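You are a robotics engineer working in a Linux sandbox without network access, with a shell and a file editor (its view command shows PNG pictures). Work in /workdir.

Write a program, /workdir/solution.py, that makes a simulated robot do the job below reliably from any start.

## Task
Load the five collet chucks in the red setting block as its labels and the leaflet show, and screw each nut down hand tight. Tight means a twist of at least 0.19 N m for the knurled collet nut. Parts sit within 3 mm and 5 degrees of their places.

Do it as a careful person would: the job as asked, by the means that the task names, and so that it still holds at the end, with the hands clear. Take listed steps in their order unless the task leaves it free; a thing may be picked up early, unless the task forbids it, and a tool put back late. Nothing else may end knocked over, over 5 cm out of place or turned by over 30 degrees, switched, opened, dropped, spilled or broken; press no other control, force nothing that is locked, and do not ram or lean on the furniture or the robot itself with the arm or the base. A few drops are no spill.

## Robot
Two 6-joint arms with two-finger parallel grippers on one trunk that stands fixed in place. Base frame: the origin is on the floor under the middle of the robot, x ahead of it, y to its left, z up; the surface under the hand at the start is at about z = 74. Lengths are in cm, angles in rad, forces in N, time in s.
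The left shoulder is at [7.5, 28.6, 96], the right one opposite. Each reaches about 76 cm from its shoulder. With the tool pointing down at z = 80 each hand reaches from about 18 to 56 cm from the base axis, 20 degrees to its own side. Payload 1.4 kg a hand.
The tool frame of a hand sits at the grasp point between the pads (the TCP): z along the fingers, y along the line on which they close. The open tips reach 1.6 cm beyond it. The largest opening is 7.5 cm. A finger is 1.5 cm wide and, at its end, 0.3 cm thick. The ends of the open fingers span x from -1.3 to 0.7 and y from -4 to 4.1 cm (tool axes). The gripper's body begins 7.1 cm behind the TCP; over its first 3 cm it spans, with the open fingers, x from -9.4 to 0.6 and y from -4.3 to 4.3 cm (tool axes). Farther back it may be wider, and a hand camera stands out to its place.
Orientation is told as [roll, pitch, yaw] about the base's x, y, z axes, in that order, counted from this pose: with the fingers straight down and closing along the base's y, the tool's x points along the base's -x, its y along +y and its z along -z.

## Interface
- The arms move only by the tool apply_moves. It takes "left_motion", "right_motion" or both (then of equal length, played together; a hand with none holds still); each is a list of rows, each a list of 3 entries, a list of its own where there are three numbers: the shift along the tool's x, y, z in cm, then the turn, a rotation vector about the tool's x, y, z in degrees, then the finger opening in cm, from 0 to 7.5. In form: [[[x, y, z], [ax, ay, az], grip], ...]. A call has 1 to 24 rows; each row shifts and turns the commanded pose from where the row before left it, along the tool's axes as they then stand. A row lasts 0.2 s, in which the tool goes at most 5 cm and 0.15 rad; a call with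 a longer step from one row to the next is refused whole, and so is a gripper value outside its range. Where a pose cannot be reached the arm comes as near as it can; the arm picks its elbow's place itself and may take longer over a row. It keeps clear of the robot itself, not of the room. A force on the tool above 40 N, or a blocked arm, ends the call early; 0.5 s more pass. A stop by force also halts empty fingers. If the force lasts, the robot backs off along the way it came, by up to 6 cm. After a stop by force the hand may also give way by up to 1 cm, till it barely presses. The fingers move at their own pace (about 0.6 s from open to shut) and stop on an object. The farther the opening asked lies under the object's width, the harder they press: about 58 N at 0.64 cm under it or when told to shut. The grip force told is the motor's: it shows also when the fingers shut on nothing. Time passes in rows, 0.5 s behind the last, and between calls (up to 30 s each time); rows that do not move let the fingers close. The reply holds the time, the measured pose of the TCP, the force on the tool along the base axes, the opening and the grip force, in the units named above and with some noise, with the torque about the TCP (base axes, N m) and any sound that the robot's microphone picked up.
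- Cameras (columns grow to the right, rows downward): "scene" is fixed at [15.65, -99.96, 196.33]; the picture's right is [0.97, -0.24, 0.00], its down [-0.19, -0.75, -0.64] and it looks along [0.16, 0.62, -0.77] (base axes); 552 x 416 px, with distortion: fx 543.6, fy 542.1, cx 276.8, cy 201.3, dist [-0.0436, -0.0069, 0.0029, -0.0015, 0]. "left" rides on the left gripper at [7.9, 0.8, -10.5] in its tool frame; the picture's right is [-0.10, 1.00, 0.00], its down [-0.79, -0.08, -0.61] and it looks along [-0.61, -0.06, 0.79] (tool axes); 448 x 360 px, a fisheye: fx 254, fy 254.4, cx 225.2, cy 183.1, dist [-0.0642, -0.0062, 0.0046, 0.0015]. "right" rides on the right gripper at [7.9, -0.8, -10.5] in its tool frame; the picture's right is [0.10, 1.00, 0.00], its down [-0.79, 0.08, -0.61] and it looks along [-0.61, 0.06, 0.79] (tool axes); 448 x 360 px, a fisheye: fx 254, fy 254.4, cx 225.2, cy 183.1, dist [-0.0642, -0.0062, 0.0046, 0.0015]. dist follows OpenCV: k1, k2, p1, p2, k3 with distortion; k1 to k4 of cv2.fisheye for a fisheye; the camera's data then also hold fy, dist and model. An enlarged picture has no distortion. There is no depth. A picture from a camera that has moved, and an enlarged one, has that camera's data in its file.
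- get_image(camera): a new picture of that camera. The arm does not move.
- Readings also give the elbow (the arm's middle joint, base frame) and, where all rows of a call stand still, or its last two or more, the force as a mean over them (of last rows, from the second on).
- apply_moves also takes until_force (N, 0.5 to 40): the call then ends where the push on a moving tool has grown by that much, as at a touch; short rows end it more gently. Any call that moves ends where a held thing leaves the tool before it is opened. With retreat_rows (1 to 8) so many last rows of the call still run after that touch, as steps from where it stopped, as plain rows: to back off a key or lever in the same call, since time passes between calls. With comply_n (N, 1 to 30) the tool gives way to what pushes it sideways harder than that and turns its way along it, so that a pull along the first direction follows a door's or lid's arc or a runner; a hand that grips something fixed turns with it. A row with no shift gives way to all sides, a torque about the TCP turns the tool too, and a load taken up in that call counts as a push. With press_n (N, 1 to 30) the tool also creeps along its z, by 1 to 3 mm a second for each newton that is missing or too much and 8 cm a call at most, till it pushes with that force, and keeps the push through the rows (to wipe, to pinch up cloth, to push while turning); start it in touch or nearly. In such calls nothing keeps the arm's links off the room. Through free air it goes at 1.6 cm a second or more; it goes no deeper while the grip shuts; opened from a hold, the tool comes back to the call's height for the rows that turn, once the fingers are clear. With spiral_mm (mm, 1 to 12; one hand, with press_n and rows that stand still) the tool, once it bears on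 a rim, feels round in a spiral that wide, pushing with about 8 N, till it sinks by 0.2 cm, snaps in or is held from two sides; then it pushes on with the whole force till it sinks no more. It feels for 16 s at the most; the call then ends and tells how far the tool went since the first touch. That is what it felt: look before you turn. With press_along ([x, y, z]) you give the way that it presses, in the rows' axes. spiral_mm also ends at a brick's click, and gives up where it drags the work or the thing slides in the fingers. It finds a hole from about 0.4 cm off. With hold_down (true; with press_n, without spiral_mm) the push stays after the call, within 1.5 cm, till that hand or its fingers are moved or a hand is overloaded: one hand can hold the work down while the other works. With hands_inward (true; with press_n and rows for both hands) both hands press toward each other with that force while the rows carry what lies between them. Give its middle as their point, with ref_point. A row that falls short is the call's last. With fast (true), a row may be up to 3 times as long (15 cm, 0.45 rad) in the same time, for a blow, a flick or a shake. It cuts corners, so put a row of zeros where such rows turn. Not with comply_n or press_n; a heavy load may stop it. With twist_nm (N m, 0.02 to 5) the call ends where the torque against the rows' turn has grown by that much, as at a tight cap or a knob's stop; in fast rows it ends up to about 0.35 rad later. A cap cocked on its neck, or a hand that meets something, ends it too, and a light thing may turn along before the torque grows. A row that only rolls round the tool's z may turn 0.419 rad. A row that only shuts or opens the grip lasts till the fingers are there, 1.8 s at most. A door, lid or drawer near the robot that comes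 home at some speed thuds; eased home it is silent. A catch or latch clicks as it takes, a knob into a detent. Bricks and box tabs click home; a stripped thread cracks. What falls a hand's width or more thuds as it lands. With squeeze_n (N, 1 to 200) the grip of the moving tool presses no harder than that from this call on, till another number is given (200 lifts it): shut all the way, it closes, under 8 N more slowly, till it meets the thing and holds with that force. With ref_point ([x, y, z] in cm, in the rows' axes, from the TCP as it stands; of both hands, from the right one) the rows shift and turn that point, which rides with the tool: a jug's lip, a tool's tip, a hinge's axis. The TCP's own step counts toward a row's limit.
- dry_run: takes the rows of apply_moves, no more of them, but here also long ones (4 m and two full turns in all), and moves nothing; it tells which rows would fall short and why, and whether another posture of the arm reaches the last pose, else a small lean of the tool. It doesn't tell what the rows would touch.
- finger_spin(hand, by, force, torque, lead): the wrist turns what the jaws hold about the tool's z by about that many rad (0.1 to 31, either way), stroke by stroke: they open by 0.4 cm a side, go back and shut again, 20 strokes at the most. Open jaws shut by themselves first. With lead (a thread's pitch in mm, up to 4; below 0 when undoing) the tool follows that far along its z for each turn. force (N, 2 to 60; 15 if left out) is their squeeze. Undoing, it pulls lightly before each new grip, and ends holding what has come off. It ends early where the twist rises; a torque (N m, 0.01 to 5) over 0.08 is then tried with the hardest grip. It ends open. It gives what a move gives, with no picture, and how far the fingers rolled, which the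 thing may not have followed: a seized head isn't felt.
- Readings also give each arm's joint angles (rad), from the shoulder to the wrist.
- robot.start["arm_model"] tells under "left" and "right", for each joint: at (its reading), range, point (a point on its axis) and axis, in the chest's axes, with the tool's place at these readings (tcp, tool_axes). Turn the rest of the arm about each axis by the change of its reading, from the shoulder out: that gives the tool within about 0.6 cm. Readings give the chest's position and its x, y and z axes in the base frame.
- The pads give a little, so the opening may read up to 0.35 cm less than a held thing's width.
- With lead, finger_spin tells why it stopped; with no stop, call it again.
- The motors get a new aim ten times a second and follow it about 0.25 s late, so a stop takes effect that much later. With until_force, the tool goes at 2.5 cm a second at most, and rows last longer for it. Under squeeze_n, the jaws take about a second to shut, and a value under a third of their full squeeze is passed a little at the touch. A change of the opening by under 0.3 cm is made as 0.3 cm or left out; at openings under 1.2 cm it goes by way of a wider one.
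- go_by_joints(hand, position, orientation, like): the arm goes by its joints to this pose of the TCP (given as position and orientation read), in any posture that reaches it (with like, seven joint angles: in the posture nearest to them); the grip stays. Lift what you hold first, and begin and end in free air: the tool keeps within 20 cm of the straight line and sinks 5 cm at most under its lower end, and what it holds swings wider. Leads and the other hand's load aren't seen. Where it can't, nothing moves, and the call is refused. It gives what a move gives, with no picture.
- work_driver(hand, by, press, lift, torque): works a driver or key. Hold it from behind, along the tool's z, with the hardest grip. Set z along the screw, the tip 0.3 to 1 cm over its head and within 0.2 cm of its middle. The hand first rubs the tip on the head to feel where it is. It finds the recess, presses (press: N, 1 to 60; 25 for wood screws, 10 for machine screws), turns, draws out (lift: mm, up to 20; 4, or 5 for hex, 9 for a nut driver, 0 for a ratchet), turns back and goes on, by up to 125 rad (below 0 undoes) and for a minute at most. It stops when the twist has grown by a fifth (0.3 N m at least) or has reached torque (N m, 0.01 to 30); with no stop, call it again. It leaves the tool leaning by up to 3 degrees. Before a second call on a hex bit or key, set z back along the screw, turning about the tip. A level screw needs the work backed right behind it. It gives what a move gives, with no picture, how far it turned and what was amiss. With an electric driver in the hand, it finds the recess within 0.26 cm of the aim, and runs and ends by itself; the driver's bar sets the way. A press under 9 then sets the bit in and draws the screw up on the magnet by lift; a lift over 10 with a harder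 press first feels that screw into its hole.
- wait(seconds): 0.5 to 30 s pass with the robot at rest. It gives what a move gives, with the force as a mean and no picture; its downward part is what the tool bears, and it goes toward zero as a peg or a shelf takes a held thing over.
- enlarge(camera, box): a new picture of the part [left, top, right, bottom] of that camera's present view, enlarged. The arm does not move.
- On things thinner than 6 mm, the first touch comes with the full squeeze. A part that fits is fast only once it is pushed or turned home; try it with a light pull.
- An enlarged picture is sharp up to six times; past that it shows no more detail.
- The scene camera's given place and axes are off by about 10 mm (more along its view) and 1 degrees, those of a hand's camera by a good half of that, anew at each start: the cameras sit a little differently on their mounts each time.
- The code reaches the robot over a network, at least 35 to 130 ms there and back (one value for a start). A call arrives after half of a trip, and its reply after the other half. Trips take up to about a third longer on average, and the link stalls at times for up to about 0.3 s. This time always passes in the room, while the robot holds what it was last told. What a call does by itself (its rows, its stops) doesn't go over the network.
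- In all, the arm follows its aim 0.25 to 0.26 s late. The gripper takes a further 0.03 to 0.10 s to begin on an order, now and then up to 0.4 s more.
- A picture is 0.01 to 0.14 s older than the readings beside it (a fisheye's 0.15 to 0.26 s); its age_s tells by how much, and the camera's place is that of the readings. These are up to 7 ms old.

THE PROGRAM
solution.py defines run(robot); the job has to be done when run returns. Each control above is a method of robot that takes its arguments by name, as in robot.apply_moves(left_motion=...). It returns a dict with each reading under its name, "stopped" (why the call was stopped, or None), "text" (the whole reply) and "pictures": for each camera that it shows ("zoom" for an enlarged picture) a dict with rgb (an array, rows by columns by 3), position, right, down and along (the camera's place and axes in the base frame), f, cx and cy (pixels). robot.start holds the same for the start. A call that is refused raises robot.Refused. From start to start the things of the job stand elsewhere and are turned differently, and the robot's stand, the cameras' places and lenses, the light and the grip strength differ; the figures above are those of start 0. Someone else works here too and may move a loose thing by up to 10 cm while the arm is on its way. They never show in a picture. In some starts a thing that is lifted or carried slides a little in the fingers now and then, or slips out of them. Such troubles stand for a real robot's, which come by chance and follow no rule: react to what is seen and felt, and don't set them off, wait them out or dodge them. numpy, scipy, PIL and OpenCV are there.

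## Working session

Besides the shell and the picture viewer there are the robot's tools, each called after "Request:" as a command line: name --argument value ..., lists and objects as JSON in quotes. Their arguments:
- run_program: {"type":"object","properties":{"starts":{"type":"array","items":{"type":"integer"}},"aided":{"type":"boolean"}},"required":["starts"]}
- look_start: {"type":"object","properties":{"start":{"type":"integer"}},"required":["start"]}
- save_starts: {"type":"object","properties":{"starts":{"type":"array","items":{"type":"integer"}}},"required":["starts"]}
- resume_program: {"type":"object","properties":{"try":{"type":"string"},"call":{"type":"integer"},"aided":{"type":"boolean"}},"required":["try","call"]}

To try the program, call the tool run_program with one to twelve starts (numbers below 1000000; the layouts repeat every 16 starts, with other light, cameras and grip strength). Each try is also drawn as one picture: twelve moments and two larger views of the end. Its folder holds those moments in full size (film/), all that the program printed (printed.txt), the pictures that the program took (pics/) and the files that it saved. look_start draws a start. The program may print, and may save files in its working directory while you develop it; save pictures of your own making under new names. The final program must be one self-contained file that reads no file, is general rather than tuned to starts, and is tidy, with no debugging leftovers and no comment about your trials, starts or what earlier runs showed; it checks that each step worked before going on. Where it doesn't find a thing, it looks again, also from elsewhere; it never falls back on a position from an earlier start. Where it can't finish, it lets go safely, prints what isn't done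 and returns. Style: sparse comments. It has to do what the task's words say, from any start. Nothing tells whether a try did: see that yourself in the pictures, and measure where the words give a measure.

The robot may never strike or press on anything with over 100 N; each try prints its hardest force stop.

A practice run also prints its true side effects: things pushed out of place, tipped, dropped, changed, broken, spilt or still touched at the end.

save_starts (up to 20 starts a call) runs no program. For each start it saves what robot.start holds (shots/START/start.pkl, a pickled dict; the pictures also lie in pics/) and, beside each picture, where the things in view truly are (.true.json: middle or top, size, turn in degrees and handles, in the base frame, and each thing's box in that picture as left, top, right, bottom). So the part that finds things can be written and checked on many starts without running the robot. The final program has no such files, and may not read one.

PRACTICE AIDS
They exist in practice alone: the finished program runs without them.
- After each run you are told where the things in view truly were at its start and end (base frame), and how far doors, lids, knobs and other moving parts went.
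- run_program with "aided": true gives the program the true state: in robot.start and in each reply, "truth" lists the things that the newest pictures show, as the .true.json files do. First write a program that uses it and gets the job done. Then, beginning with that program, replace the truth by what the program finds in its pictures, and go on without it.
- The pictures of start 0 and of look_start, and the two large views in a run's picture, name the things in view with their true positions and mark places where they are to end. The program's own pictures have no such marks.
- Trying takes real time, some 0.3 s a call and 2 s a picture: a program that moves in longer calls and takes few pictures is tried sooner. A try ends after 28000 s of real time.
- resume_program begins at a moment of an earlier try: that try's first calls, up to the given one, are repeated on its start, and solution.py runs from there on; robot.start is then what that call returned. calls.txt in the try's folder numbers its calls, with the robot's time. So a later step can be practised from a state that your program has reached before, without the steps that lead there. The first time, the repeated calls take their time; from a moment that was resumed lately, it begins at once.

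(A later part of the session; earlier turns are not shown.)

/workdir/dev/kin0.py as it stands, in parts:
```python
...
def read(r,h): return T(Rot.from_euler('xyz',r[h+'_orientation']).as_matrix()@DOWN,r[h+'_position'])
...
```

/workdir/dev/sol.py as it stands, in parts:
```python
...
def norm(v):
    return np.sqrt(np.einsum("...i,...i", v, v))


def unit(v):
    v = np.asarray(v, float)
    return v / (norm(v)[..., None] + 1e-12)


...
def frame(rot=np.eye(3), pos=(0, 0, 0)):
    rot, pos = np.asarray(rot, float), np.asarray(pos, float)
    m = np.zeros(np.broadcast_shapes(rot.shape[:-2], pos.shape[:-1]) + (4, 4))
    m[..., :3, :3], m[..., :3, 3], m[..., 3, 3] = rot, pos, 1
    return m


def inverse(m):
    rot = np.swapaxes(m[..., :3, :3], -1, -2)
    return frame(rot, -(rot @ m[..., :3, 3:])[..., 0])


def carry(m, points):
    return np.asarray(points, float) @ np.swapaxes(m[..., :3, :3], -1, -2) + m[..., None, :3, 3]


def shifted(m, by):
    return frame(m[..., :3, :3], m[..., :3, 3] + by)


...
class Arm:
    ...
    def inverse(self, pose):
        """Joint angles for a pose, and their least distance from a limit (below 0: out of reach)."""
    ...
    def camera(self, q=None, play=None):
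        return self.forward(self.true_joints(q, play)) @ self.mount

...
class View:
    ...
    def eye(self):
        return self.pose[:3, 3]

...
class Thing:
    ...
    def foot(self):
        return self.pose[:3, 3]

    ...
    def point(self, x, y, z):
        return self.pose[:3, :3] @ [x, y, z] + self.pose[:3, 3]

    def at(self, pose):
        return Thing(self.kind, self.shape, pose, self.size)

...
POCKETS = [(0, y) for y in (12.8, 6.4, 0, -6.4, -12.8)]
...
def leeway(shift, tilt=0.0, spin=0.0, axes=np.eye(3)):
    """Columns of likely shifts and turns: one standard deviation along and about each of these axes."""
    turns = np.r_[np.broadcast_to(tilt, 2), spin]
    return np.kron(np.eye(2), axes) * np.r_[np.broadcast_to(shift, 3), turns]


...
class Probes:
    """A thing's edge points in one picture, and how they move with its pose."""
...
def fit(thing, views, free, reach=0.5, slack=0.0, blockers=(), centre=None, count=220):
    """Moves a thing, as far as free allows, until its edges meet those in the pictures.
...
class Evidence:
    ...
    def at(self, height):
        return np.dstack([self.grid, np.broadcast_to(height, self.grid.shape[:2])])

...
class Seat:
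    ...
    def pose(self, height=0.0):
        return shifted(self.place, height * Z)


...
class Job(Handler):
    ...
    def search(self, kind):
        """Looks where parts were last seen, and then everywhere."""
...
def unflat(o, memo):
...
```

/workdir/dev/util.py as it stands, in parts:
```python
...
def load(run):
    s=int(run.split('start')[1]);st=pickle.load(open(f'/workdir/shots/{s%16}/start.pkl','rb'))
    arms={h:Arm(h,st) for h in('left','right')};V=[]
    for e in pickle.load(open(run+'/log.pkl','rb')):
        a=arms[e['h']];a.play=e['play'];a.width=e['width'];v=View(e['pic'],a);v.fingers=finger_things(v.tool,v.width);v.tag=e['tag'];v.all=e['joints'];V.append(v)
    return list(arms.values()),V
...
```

View /tmp/a.png

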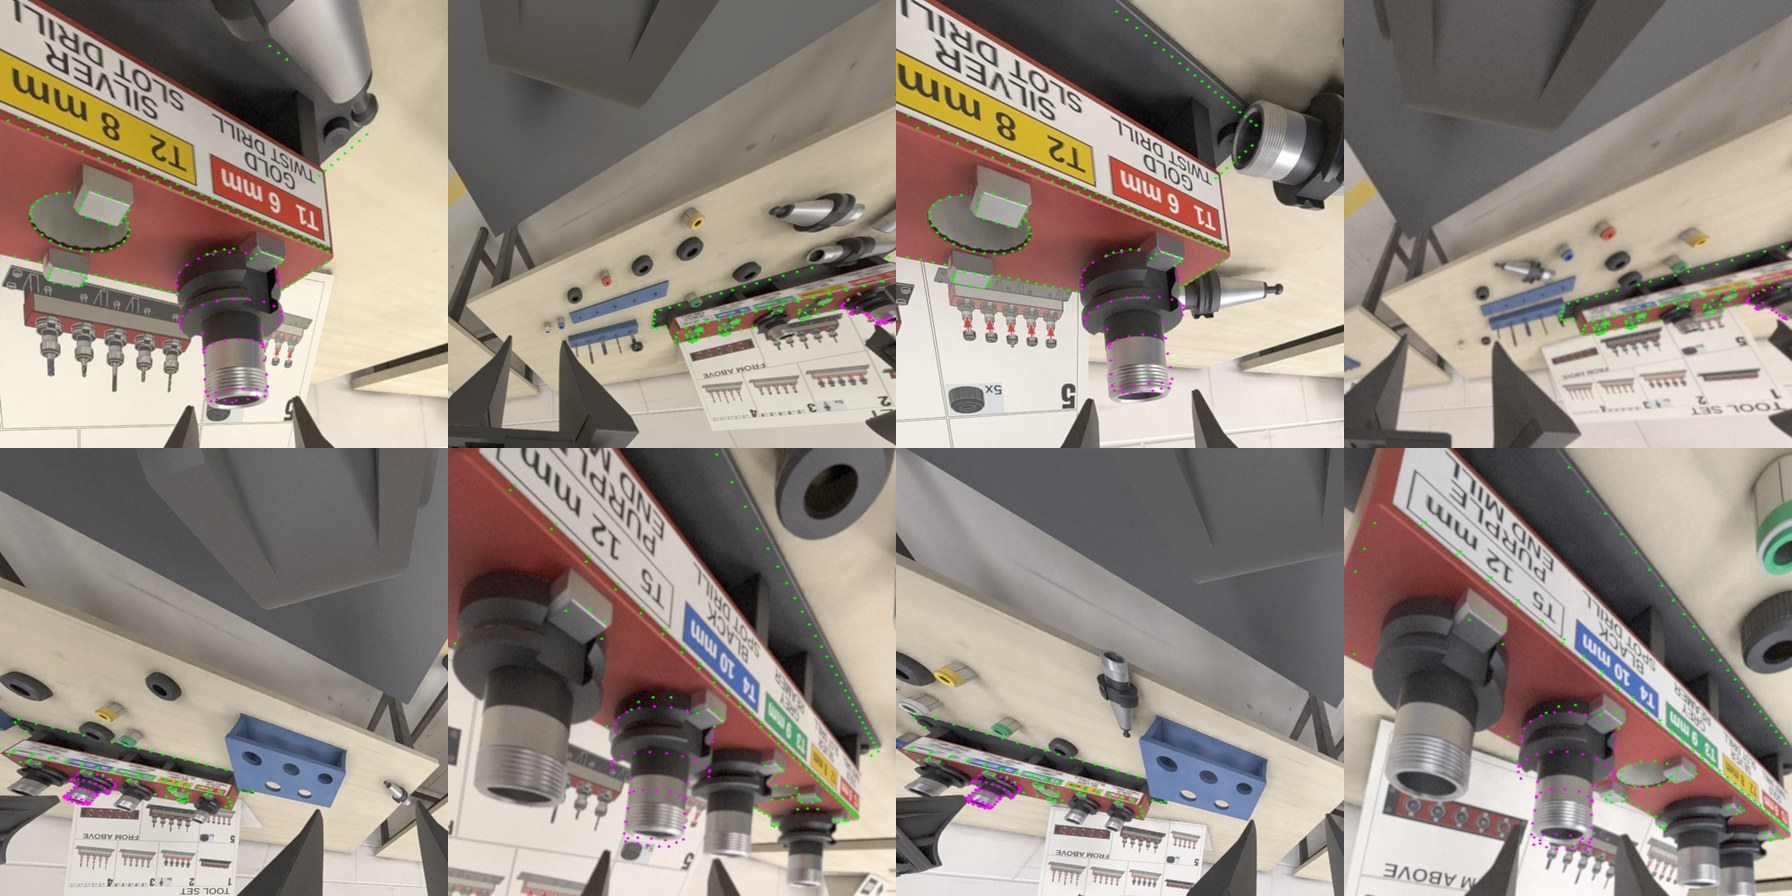

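```bash
cd /workdir/dev; cat src/20_view.py src/24_parts.py; sed -n 1,147p src/22_shape.py | grep -nE "def |class " ; cat util.py | head -60
```

```text
# ---------------------------------------------------------------- pictures

def camera_pose(picture):
    u, _, vt = np.linalg.svd(np.array([picture["right"], picture["down"], picture["along"]], float).T)
    return frame(u @ vt, picture["position"])


class View:
    """An enlarged picture of a hand's camera, with the best known pose of that camera."""

    def __init__(self, picture, arm):
        self.rgb, self.f = np.ascontiguousarray(picture["rgb"]), float(picture["f"])
        self.centre = np.array([picture["cx"], picture["cy"]], float) - 0.5
        self.size = np.array(self.rgb.shape[1::-1])
        self.arm, self.width = arm, arm.width
        self.joints = arm.joints_read(camera_pose(picture) @ inverse(arm.given_mount))
        self.play = arm.play.copy()
        self.pose = arm.camera(self.joints, self.play)
        self.fingers = finger_things(arm.tool, arm.width)

    @property
    def eye(self):
        return self.pose[:3, 3]

    @property
    def tool(self):
        return self.pose @ inverse(self.arm.mount)

    def project(self, points):
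        c = (points - self.eye) @ self.pose[:3, :3]
        return c[..., :2] / np.maximum(c[..., 2:], 0.5) * self.f + self.centre

    def inside(self, uv, border=2):
        return ((uv >= border) & (uv <= self.size - 1 - border)).all(-1)

    def own_rays(self, uv):
        d = (np.asarray(uv, float) - self.centre) / self.f
        return unit(np.concatenate([d, np.ones(d.shape[:-1] + (1,))], -1))

    def rays(self, uv):
        return self.own_rays(uv) @ self.pose[:3, :3].T


def sample(image, uv):
    flat = np.ascontiguousarray(uv, np.float32).reshape(-1, 2)
    rows = np.resize(flat, (len(flat) // 1024 + 1, 1024, 2))
    out = cv2.remap(image, rows, None, cv2.INTER_LINEAR, borderMode=cv2.BORDER_REPLICATE)
    return out.reshape(-1, *image.shape[2:])[:len(flat)].reshape(uv.shape[:-1] + image.shape[2:])


def fisheye_pixels(lens, rays):
    r = norm(rays[..., :2]) + 1e-9
    a = np.arctan2(r, rays[..., 2])
    bent = a * (1 + sum(k * a ** (2 * i + 2) for i, k in enumerate(lens["dist"])))
    return rays[..., :2] * (bent / r)[..., None] * [lens["f"], lens["fy"]] + [lens["cx"], lens["cy"]]


# ---------------------------------------------------------------- the things of the job

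BENCH = 74.0
SIZES = (6, 8, 9, 10, 12)
SIGNS = list(itertools.product((-1, 1), repeat=2))

CHUCK = Shape(
    [(0, 0.3), (0.2, 0.55), (0.55, 0.55), (0.7, 0.35), (1.85, 0.35), (1.85, 0.82), (2.25, 0.82), (2.25, 0.89), (7.1, 1.6),
     (7.1, 2.3), (7.9, 2.3), (8.13, 1.9), (8.4, 1.9), (8.62, 2.3), (9.1, 2.3), (9.1, 1.33), (11.3, 1.33), (11.3, 1.38),
     (12.4, 1.38), (12.53, 1.25), (12.53, 1.1), (12.42, 1.0), (9.8, 1.0)],
    rims=[(0.1, 0.45), (1.85, 0.82), (2.25, 0.89), (7.1, 1.6), (7.12, 2.3), (9.04, 2.3), (10.3, 1.33), (12.42, 1.0), (12.42, 1.38)])
NUT = Shape([(0, 1.75), (1.98, 1.75), (2.22, 1.54), (2.22, 0.82), (1.85, 0.82), (1.85, 1.42), (0, 1.42), (0, 1.75)],
            rims=[(0.05, 1.75), (0, 1.42), (1.98, 1.75), (2.22, 1.54), (2.22, 0.82)])


def collet_shape(bore):
    return Shape([(0, 0.8), (0.2, 0.975), (3.35, 0.975), (3.35, 0.77), (3.66, 0.77), (3.66, bore + 0.08), (3.57, bore), (0, bore), (0, 0.8)],
                 rims=[(0, bore), (0, 0.8), (0.2, 0.975), (2.41, 0.975), (3.27, 0.975), (3.35, 0.77), (3.65, 0.77), (3.57, bore)])


def cutter_shape(radius, shank, length, point):
    return Shape([(0, radius - 0.06), (0.06, radius), (shank, radius), (length - point, radius), (length, 0.01)],
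                 rims=[(0.04, radius), (shank, radius), (length - point / 2, radius * (0.5 if point else 0.85))],
                 flanks=[((0.1, radius), (shank, radius)), ((shank, radius * 0.93), (length - point, radius * 0.93))])


COLLETS = {size: collet_shape(size / 20 + 0.025) for size in SIZES}
CUTTERS = {6: cutter_shape(0.3, 4.16, 9.3, 0.2), 8: cutter_shape(0.4, 4.4, 7.2, 0), 9: cutter_shape(0.45, 6.5, 10.5, 0),
           10: cutter_shape(0.5, 5.2, 8.0, 0.5), 12: cutter_shape(0.6, 5.0, 8.3, 0)}

POCKETS = [(0, y) for y in (12.8, 6.4, 0, -6.4, -12.8)]
KEYS = [(s * 2.35, y) for _, y in POCKETS for s in (-1, 1)]
BLOCK = Shape(
    boxes=[span(3.2, 16.5, (3.65, 7.65)), span(2.9, 16.4, (0.8, 3.65)), span(4, 19.4, (0, 0.8))]
    + [span(0.6, 0.75, (7.65, 8.5)) + [x, y, 0, 0, 0, 0] for x, y in KEYS]
    + [span(0.6, 0.6, (0.8, 1.4)) + [s * 2.4, t * 18.2, 0, 0, 0, 0] for s, t in SIGNS],
    rims=[(7.65, 1.62, x, y) for x, y in POCKETS],
    lines=rectangle(3.2, 16.5, 7.62, trim=0.4) + rectangle(4, 19.4, 0.8, trim=0.2) + [((-3.2, -16, 7.4), (-3.2, 16, 7.4))]
    + [line for key in KEYS for line in rectangle(0.6, 0.65, 8.5, key, 0.1)])
RACK_HOLES = [(-3.5, -7), (-3.5, 0), (-3.5, 7), (3.5, -3.5), (3.5, 3.5)]
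RACK = Shape(boxes=[span(7, 10.8, (0, 7.8))], rims=[(7.8, 1.65, x, y) for x, y in RACK_HOLES], lines=rectangle(7, 10.8, 7.8, trim=0.4))
STAND_HOLES = [(0, y) for y in (8, 4, 0, -4, -8)]
STAND = Shape(boxes=[span(2, 10, (0, 2.6))], lines=rectangle(2, 10, 2.6, trim=0.4) + rectangle(2, 10, 0.1, trim=0.4))
PEGS = [(0, y) for y in (9.2, 4.6, 0, -4.6, -9.2)]
STRIP = Shape(boxes=[span(2.2, 11.5, (0, 0.8))] + [span(0.2, 0.2, (0.8, 2.1)) + [x, y, 0, 0, 0, 0] for x, y in PEGS],
              lines=rectangle(2.2, 11.5, 0.8, trim=0.3))
LEAFLET = Shape(boxes=[span((0, 3), 23, (-1, 32))])
FIXTURES = {"block": BLOCK, "rack": RACK, "stand": STAND, "strip": STRIP}
KINDS = ("chuck", "collet", "cutter", "nut")


def new_part(kind, size, pose):
    shape = {"chuck": CHUCK, "nut": NUT}.get(kind) or {"collet": COLLETS, "cutter": CUTTERS}[kind][size]
    return Thing(kind, shape, pose, size)


6:def box_distance(p, box):
11:def span(x, y, z):
16:def loop(corners):
20:def rectangle(x, y, z, middle=(0, 0), trim=0.0):
26:class Shape:
30:    def __init__(self, outline=(), boxes=(), rims=(), lines=(), flanks=None):
47:    def distance(self, p):
55:    def edges(self, eye, spacing):
81:class Thing:
90:    def axis(self):
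94:    def middle(self):
98:    def corners(self):
103:    def bounds(self):
108:    def foot(self):
112:    def upright(self):
115:    def point(self, x, y, z):
118:    def at(self, pose):
121:    def distance(self, points):
124:    def edges(self, eye, spacing):
129:def hidden(points, eye, blockers):
import pickle,json,glob,os
os.environ['OMP_NUM_THREADS']='1';os.environ['OPENBLAS_NUM_THREADS']='1'
from sol import *
import warnings;warnings.filterwarnings('ignore')
np.set_printoptions(precision=2,suppress=True,linewidth=200)
def load(run):
    s=int(run.split('start')[1]);st=pickle.load(open(f'/workdir/shots/{s%16}/start.pkl','rb'))
    arms={h:Arm(h,st) for h in('left','right')};V=[]
    for e in pickle.load(open(run+'/log.pkl','rb')):
        a=arms[e['h']];a.play=e['play'];a.width=e['width'];v=View(e['pic'],a);v.fingers=finger_things(v.tool,v.width);v.tag=e['tag'];v.all=e['joints'];V.append(v)
    return list(arms.values()),V
def truth(s):
    th={}
    for f in glob.glob(f'/workdir/shots/{s%16}/pics/*.true.json'):
        for t in json.load(open(f))['things']: th[(t['name'],tuple(t['centre']))]=t
    return list(th.values())
def moves(run):
    out=[]
    with open(f"/workdir/runs/{run}/moves.pkl","rb") as f:
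        while True:
            try: out.append(pickle.load(f))
            except EOFError: return out
def mont(ims,cols,out='/tmp/a.png',scale=1):
    H=max(i.shape[0] for i in ims);W=max(i.shape[1] for i in ims);rows=-(-len(ims)//cols);m=np.zeros((rows*H,cols*W,3),np.uint8)
    for k,i in enumerate(ims):
        if i.ndim==2:i=np.dstack([i]*3)
        m[k//cols*H:k//cols*H+i.shape[0],k%cols*W:k%cols*W+i.shape[1]]=i
    if scale!=1:m=cv2.resize(m,None,fx=scale,fy=scale,interpolation=cv2.INTER_AREA if scale<1 else cv2.INTER_CUBIC)
    cv2.imwrite(out,m[:,:,::-1])
class FV(View):
    def __init__(s,e,arm=None):
        s.rgb=e['rgb'];s.f=e['f'];s.centre=e['centre'];s.pose=e['pose'].copy();s.size=np.array(s.rgb.shape[1::-1]);s.tag=e.get('tag');s.e=e;s.arm=arm
        s.fingers=[];s.joints=e.get('joints');s.play=e.get('play');s.width=e.get('width',7.5)
def geo(s):
    log,cal=pickle.load(open(f'/workdir/runs/006_start{s}/geo.pkl','rb'));st=pickle.load(open(f'/workdir/shots/{s%16}/start.pkl','rb'))
    arms={h:Arm(h,st) for h in('left','right')}
    f=f'/tmp/geo{s}.pkl'
    if os.path.exists(f): return pickle.load(open(f,'rb'))
    V=[FV(e,arms[e['h']]) for e in log];level0(s,V[:24],list(arms.values()))
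    for v in V[24:]: v.pose=v.arm.camera(v.joints,v.play)
    pickle.dump(V,open(f,'wb'));return V
def level0(s,S,arms):
    import copy
    for v in S: v.pose=v.arm.camera(v.joints,v.play)
    calibrate(S,arms);(pt,sh,rays),tips=calibrate.dbg;pt=list(pt);sh=list(sh);rays=list(rays);H=[]
    for t in truth(s):
        if 'collet' in t['name'].split()[-1] and t['tilt']==0 or 'nut' in t['name']:
            c0=np.r_[t['centre'][:2],t['foot_top_z'][0]];th=Thing('x',NUT if 'nut' in t['name'] else COLLETS[8],frame(pos=c0))
            vs=sorted([v for v in S if v.inside(v.project(c0),20) and v.project(c0)[1]<300],key=lambda v:norm(v.eye-c0))[:8]
            fit(th,vs,leeway(.8),1.5);i=max(pt)+1;H.append((i,c0[2]+th.shape.hull[2]))
            for v in vs:
                w=copy.copy(v)
                if fit(th,[w],leeway(0),.25,slack=.2)>.5: pt.append(i);sh.append(S.index(v));rays.append(w.own_rays(w.project(th.middle)))
    adjust(S,arms,(np.array(pt),np.array(sh),np.array(rays)),tips,np.repeat([.004,.002,.0012],4),H)
def mosaic(S,o,ex,ey,xr,yr,res,k=5):
    xs=np.arange(xr[0],xr[1],1/res);ys=np.arange(yr[1],yr[0],-1/res);P=o+xs[None,:,None]*ex+ys[:,None,None]*ey;ims=[];W=[];n=np.cross(ex,ey)
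    for v in S:
        uv=v.project(P).astype(np.float32);d=v.eye-P
        W.append(v.inside(uv)*(uv[...,1]<(300 if v.f<260 else 500))*np.maximum(d@n,0)*v.f/norm(d)**2*(-d@v.pose[:3,2]>3));ims.append(cv2.remap(v.rgb,uv,None,cv2.INTER_CUBIC))
    W=np.array(W);ims=np.array(ims);o=np.argsort(-W,0)[:k];sel=np.take_along_axis(ims,o[...,None],0).astype(np.float32);sel[np.take_along_axis(W,o,0)<=0]=np.nan
```

```bash
cd /workdir/dev; cat > q.py <<'E'
from util import *
import re,sys,time
def register(view, thing, centre, blockers):
    copy, blockers = thing.at(thing.pose), [t for t in blockers if t is not thing]
    met = fit(copy, [view], leeway((0.35, 0.35, 0.1), 0, 0.006, view.pose[:3, :3]), 0.7, blockers=blockers, centre=centre)
    view.pose = thing.pose @ inverse(copy.pose) @ view.pose
    return met
res=[]
for run in sys.argv[1:]:
    on=False;seq=[];seqs=[]
    for l in open(f'/workdir/runs/{run}/log.txt'):
        if ' MOVE ' in l:
            on='MOVE chuck' in l; seq=[]; seqs.append(seq)
        m=re.search(r'n(\d+)_locate (\S+) (\S+) \[(.*?)\] \[(.*?)\]',l)
        if m and on: seq.append((int(m[1]),float(m[2]),float(m[3]),float(m[4].split()[2])))
    for seq in seqs:
        for k,(n,known,met,h) in enumerate(seq):
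            if 3<k<len(seq)-3: continue
            views,things,allthings=unflat(pickle.load(open(f'/workdir/runs/{run}/n{n:03d}_locate.pkl','rb')),{})
            part,block=things[:2]
            if part.kind!='chuck': continue
            base=block.pose@frame(pos=np.r_[min(POCKETS,key=lambda p:norm(block.point(*p,0)[:2]-part.foot[:2])),0.75])
            for v in views: v.pose=v.arm.camera(v.joints,v.play)
            e0=[v.eye.copy() for v in views]
            part.pose=shifted(base,0.4*Z)
            kn=[register(v,block,part.point(0,0,7),allthings) for v in views]
            sh=[norm(carry(inverse(v.pose),[part.middle])[0]-carry(inverse(v.arm.camera(v.joints,v.play)),[part.middle])[0]) for v in views]
            others=[t for t in allthings if t is not part]
            home,high=part.at(base),part.at(shifted(base,0.72*Z))
            a=fit(home,views,leeway(0.06,0.004),0.3,blockers=others)
            b=fit(high,views,leeway(0.06,0.03),0.4,blockers=others,centre=high.point(0,0,7))
            npts=[len(Probes(home,v,home.middle,others,220).uv) for v in views]
            sc=[v.f/norm(v.eye-part.middle) for v in views]
            el=[np.degrees(np.arcsin(unit(v.eye-part.point(0,0,9))[2])) for v in views]
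            print(run,n,'LAST' if k==len(seq)-1 else '    ','old %.2f %.2f h%5.2f'%(known,met,h),'| kn %.2f %.2f sh %.2f %.2f'%(*kn,*sh),'n',npts,'sc %.0f %.0f el %.0f %.0f'%(*sc,*el),'| home %.2f (%.2f) high %.2f (%.2f) d %.2f'%(a,home.foot[2]-base[2,3],b,high.foot[2]-base[2,3],a-b),flush=True)
E
(timeout 550 python3 q.py 022_start6{2,3,4,5,6,7} 020_start4{1,4} > /tmp/o1 2>&1 & timeout 550 python3 q.py 022_start6{8,9} 022_start7{1,3,5} 020_start3{5,6} > /tmp/o2 2>&1; wait); cat /tmp/o1 /tmp/o2 | wc -l; cat /tmp/o1 /tmp/o2 | awk '{d=$NF; last=($3=="LAST"); if ((last && d<0.15) || (!last && d>-0.12)) print}' | cut -c5-
```

```text
194
start62 50      old 0.66 0.62 h 0.47 | kn 0.67 0.74 sh 0.45 0.33 n [99, 96] sc 3 19 el 24 28 | home 0.70 (-0.02) high 0.50 (0.76) d 0.21
start63 46 LAST old 0.79 0.56 h 0.33 | kn 0.84 0.70 sh 0.16 0.08 n [92, 48] sc 20 2 el 21 22 | home 0.45 (-0.07) high 0.66 (0.58) d -0.20
start63 66      old 0.67 0.60 h 0.73 | kn 0.67 0.70 sh 0.52 0.24 n [74, 149] sc 15 39 el 18 81 | home 0.53 (0.11) high 0.58 (0.64) d -0.05
start66 25      old 0.64 0.63 h 0.68 | kn 0.67 0.78 sh 0.61 0.29 n [91, 71] sc 20 18 el 21 16 | home 0.46 (0.00) high 0.49 (0.70) d -0.03
start66 27      old 0.78 0.75 h 0.67 | kn 0.87 0.78 sh 0.31 0.28 n [91, 71] sc 20 18 el 22 16 | home 0.51 (0.04) high 0.55 (0.68) d -0.04
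start66 29      old 0.70 0.76 h 0.64 | kn 0.74 0.76 sh 0.33 0.29 n [86, 69] sc 19 18 el 21 16 | home 0.50 (0.04) high 0.56 (0.69) d -0.06
start66 68 LAST old 0.70 0.74 h 0.03 | kn 0.77 0.80 sh 0.37 0.21 n [63, 62] sc 18 18 el -3 22 | home 0.51 (-0.13) high 0.38 (0.62) d 0.14
start67 126 LAST old 0.80 0.47 h 0.08 | kn 0.72 0.88 sh 0.26 0.07 n [65, 117] sc 3 21 el 23 58 | home 0.43 (0.11) high 0.71 (0.65) d -0.28
start41 65 LAST old 0.62 0.78 h 0.34 | kn 0.67 0.74 sh 0.50 0.48 n [19, 108] sc 2 19 el 22 50 | home 0.38 (0.12) high 0.75 (0.46) d -0.36
start44 22      old 0.80 0.54 h 0.38 | kn 0.90 0.74 sh 0.07 0.16 n [148, 92] sc 38 20 el 77 25 | home 0.46 (0.09) high 0.50 (0.75) d -0.04
start44 40      old 0.60 0.54 h 0.76 | kn 0.66 0.82 sh 0.33 0.19 n [84, 114] sc 16 32 el 23 81 | home 0.44 (-0.02) high 0.50 (0.67) d -0.06
start68 53 LAST old 0.72 0.53 h 0.26 | kn 0.78 0.64 sh 0.20 0.16 n [80, 36] sc 19 2 el 20 21 | home 0.44 (-0.02) high 0.62 (0.58) d -0.18
start68 85      old 0.57 0.63 h 0.46 | kn 0.65 0.71 sh 0.37 0.37 n [97, 89] sc 3 20 el 22 21 | home 0.75 (-0.06) high 0.54 (0.72) d 0.22
start69 21      old 0.65 0.58 h 0.71 | kn 0.79 0.85 sh 0.18 0.36 n [147, 47] sc 32 18 el 71 29 | home 0.49 (0.10) high 0.57 (0.61) d -0.08
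start73 63 LAST old 0.59 0.80 h-0.13 | kn 0.60 0.66 sh 0.46 0.70 n [99, 101] sc 19 2 el 30 24 | home 0.36 (-0.04) high 0.55 (0.57) d -0.19
start75 56 LAST old 0.74 0.81 h 0.03 | kn 0.70 0.80 sh 0.08 0.40 n [0, 127] sc 3 25 el 26 60 | home 0.41 (0.01) high 0.48 (0.62) d -0.07
start36 72      old 0.57 0.53 h 0.87 | kn 0.83 0.73 sh 0.43 0.55 n [89, 101] sc 20 6 el 20 26 | home 0.47 (0.02) high 0.46 (0.70) d 0.01
```

```bash
cd /workdir/dev; python3 - <<'E'
s=open('q.py').read()
a=s.index("            for v in views: v.pose=v.arm"); 
s=s[:a]+'''            others=[t for t in allthings if t is not part]
            out=[]
            for h0,tilt in ((0,.006),(0.75,.012),(0.68,0.035)):
                t=part.at(shifted(base,h0*Z))
                m=fit(t,views,leeway((0.08,0.08,0.1),tilt),0.4,blockers=others,centre=t.point(0,0,7))
                out+=[m,t.foot[2]-base[2,3]]
            sc=[v.f/norm(v.eye-part.middle) for v in views]
            el=[np.degrees(np.arcsin(unit(v.eye-part.point(0,0,9))[2])) for v in views]
            print(run,n,'LAST' if k==len(seq)-1 else '----','old %.2f %.2f h%5.2f'%(known,met,h),'sc %.0f %.0f el %.0f %.0f'%(*sc,*el),'| home %.2f (%.2f) high %.2f (%.2f) cocked %.2f (%.2f)'%tuple(out),'d %.2f'%(out[0]-max(out[2],out[4])),flush=True)
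'''
open('q.py','w').write(s)
E
(timeout 550 python3 q.py 022_start6{2,3,4,5,6,7} 020_start4{1,2,3,4,5} > /tmp/o1 2>&1 & timeout 550 python3 q.py 022_start6{8,9} 022_start7{1,3,5} 020_start3{4,5,6,7,8,9} > /tmp/o2 2>&1; wait); cat /tmp/o1 /tmp/o2 | wc -l; cat /tmp/o1 /tmp/o2 | awk '{d=$NF; last=($3=="LAST"); if ((last && d<0.1) || (!last && d>-0.08)) print}' | cut -c5-
```

```text
278
start62 62 LAST old 0.61 0.65 h 0.04 sc 20 6 el 23 25 | home 0.66 (0.04) high 0.58 (0.25) cocked 0.57 (0.25) d 0.09
start63 46 LAST old 0.79 0.56 h 0.33 sc 20 2 el 22 22 | home 0.54 (0.29) high 0.57 (0.52) cocked 0.66 (0.61) d -0.13
start63 68 LAST old 0.66 0.59 h 0.19 sc 2 20 el 22 32 | home 0.62 (0.08) high 0.39 (0.89) cocked 0.59 (0.18) d 0.03
start64 20 LAST old 0.67 0.76 h 0.17 sc 2 19 el 21 58 | home 0.77 (0.15) high 0.74 (0.27) cocked 0.69 (0.32) d 0.02
start65 12 LAST old 0.58 0.82 h 0.15 sc 21 2 el 46 21 | home 0.78 (0.07) high 0.78 (0.17) cocked 0.75 (0.23) d -0.01
start67 126 LAST old 0.80 0.47 h 0.08 sc 3 21 el 23 59 | home 0.49 (0.09) high 0.41 (0.71) cocked 0.71 (0.64) d -0.23
start67 138 LAST old 0.61 0.82 h 0.19 sc 2 19 el 22 47 | home 0.78 (0.13) high 0.82 (0.22) cocked 0.83 (0.20) d -0.06
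start41 65 LAST old 0.62 0.78 h 0.34 sc 2 19 el 21 50 | home 0.76 (0.26) high 0.78 (0.37) cocked 0.78 (0.36) d -0.03
start42 66 LAST old 0.66 0.79 h 0.11 sc 19 2 el 57 23 | home 0.77 (0.12) high 0.73 (0.25) cocked 0.71 (0.29) d 0.04
start42 78 LAST old 0.72 0.60 h 0.17 sc 3 19 el 26 49 | home 0.60 (0.17) high 0.50 (0.54) cocked 0.61 (0.30) d -0.01
start42 96 LAST old 0.62 0.64 h-0.07 sc 17 3 el 48 25 | home 0.64 (-0.07) high 0.54 (0.40) cocked 0.55 (0.37) d 0.09
start43 47 LAST old 0.71 0.56 h-0.10 sc 18 3 el 59 30 | home 0.55 (-0.09) high 0.49 (0.57) cocked 0.50 (0.57) d 0.05
start44 31 LAST old 0.73 0.84 h 0.08 sc 19 2 el 47 21 | home 0.81 (0.01) high 0.80 (0.12) cocked 0.79 (0.13) d 0.02
start45 8 ---- old 0.62 0.62 h 0.70 sc 32 20 el 75 20 | home 0.57 (0.16) high 0.62 (0.69) cocked 0.64 (0.70) d -0.06
start68 53 LAST old 0.72 0.53 h 0.26 sc 19 2 el 21 21 | home 0.53 (0.24) high 0.49 (0.60) cocked 0.64 (0.62) d -0.11
start68 67 LAST old 0.56 0.60 h 0.02 sc 2 19 el 21 29 | home 0.60 (0.02) high 0.54 (0.36) cocked 0.50 (0.37) d 0.06
start68 85 ---- old 0.57 0.63 h 0.46 sc 3 19 el 23 20 | home 0.57 (-0.23) high 0.63 (0.46) cocked 0.62 (0.46) d -0.06
start71 117 ---- old 0.70 0.57 h 0.64 sc 19 15 el 26 15 | home 0.52 (0.14) high 0.57 (0.64) cocked 0.58 (0.64) d -0.06
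start71 147 ---- old 0.69 0.59 h 0.74 sc 17 40 el 21 85 | home 0.54 (0.07) high 0.61 (0.74) cocked 0.61 (0.74) d -0.07
start34 18 LAST old 0.71 0.83 h 0.07 sc 2 19 el 22 50 | home 0.82 (0.05) high 0.83 (0.09) cocked 0.82 (0.09) d -0.01
start35 81 LAST old 0.66 0.84 h 0.06 sc 2 20 el 22 55 | home 0.82 (0.06) high 0.50 (0.67) cocked 0.77 (0.19) d 0.05
start36 66 ---- old 0.67 0.61 h 0.65 sc 19 17 el 29 11 | home 0.56 (-0.11) high 0.62 (0.65) cocked 0.63 (0.65) d -0.07
start38 67 ---- old 0.85 0.65 h 0.65 sc 34 17 el 69 23 | home 0.60 (0.23) high 0.67 (0.64) cocked 0.67 (0.64) d -0.07
start39 47 LAST old 0.69 0.77 h-0.06 sc 2 19 el 23 48 | home 0.77 (-0.06) high 0.41 (0.72) cocked 0.76 (0.02) d 0.01
```

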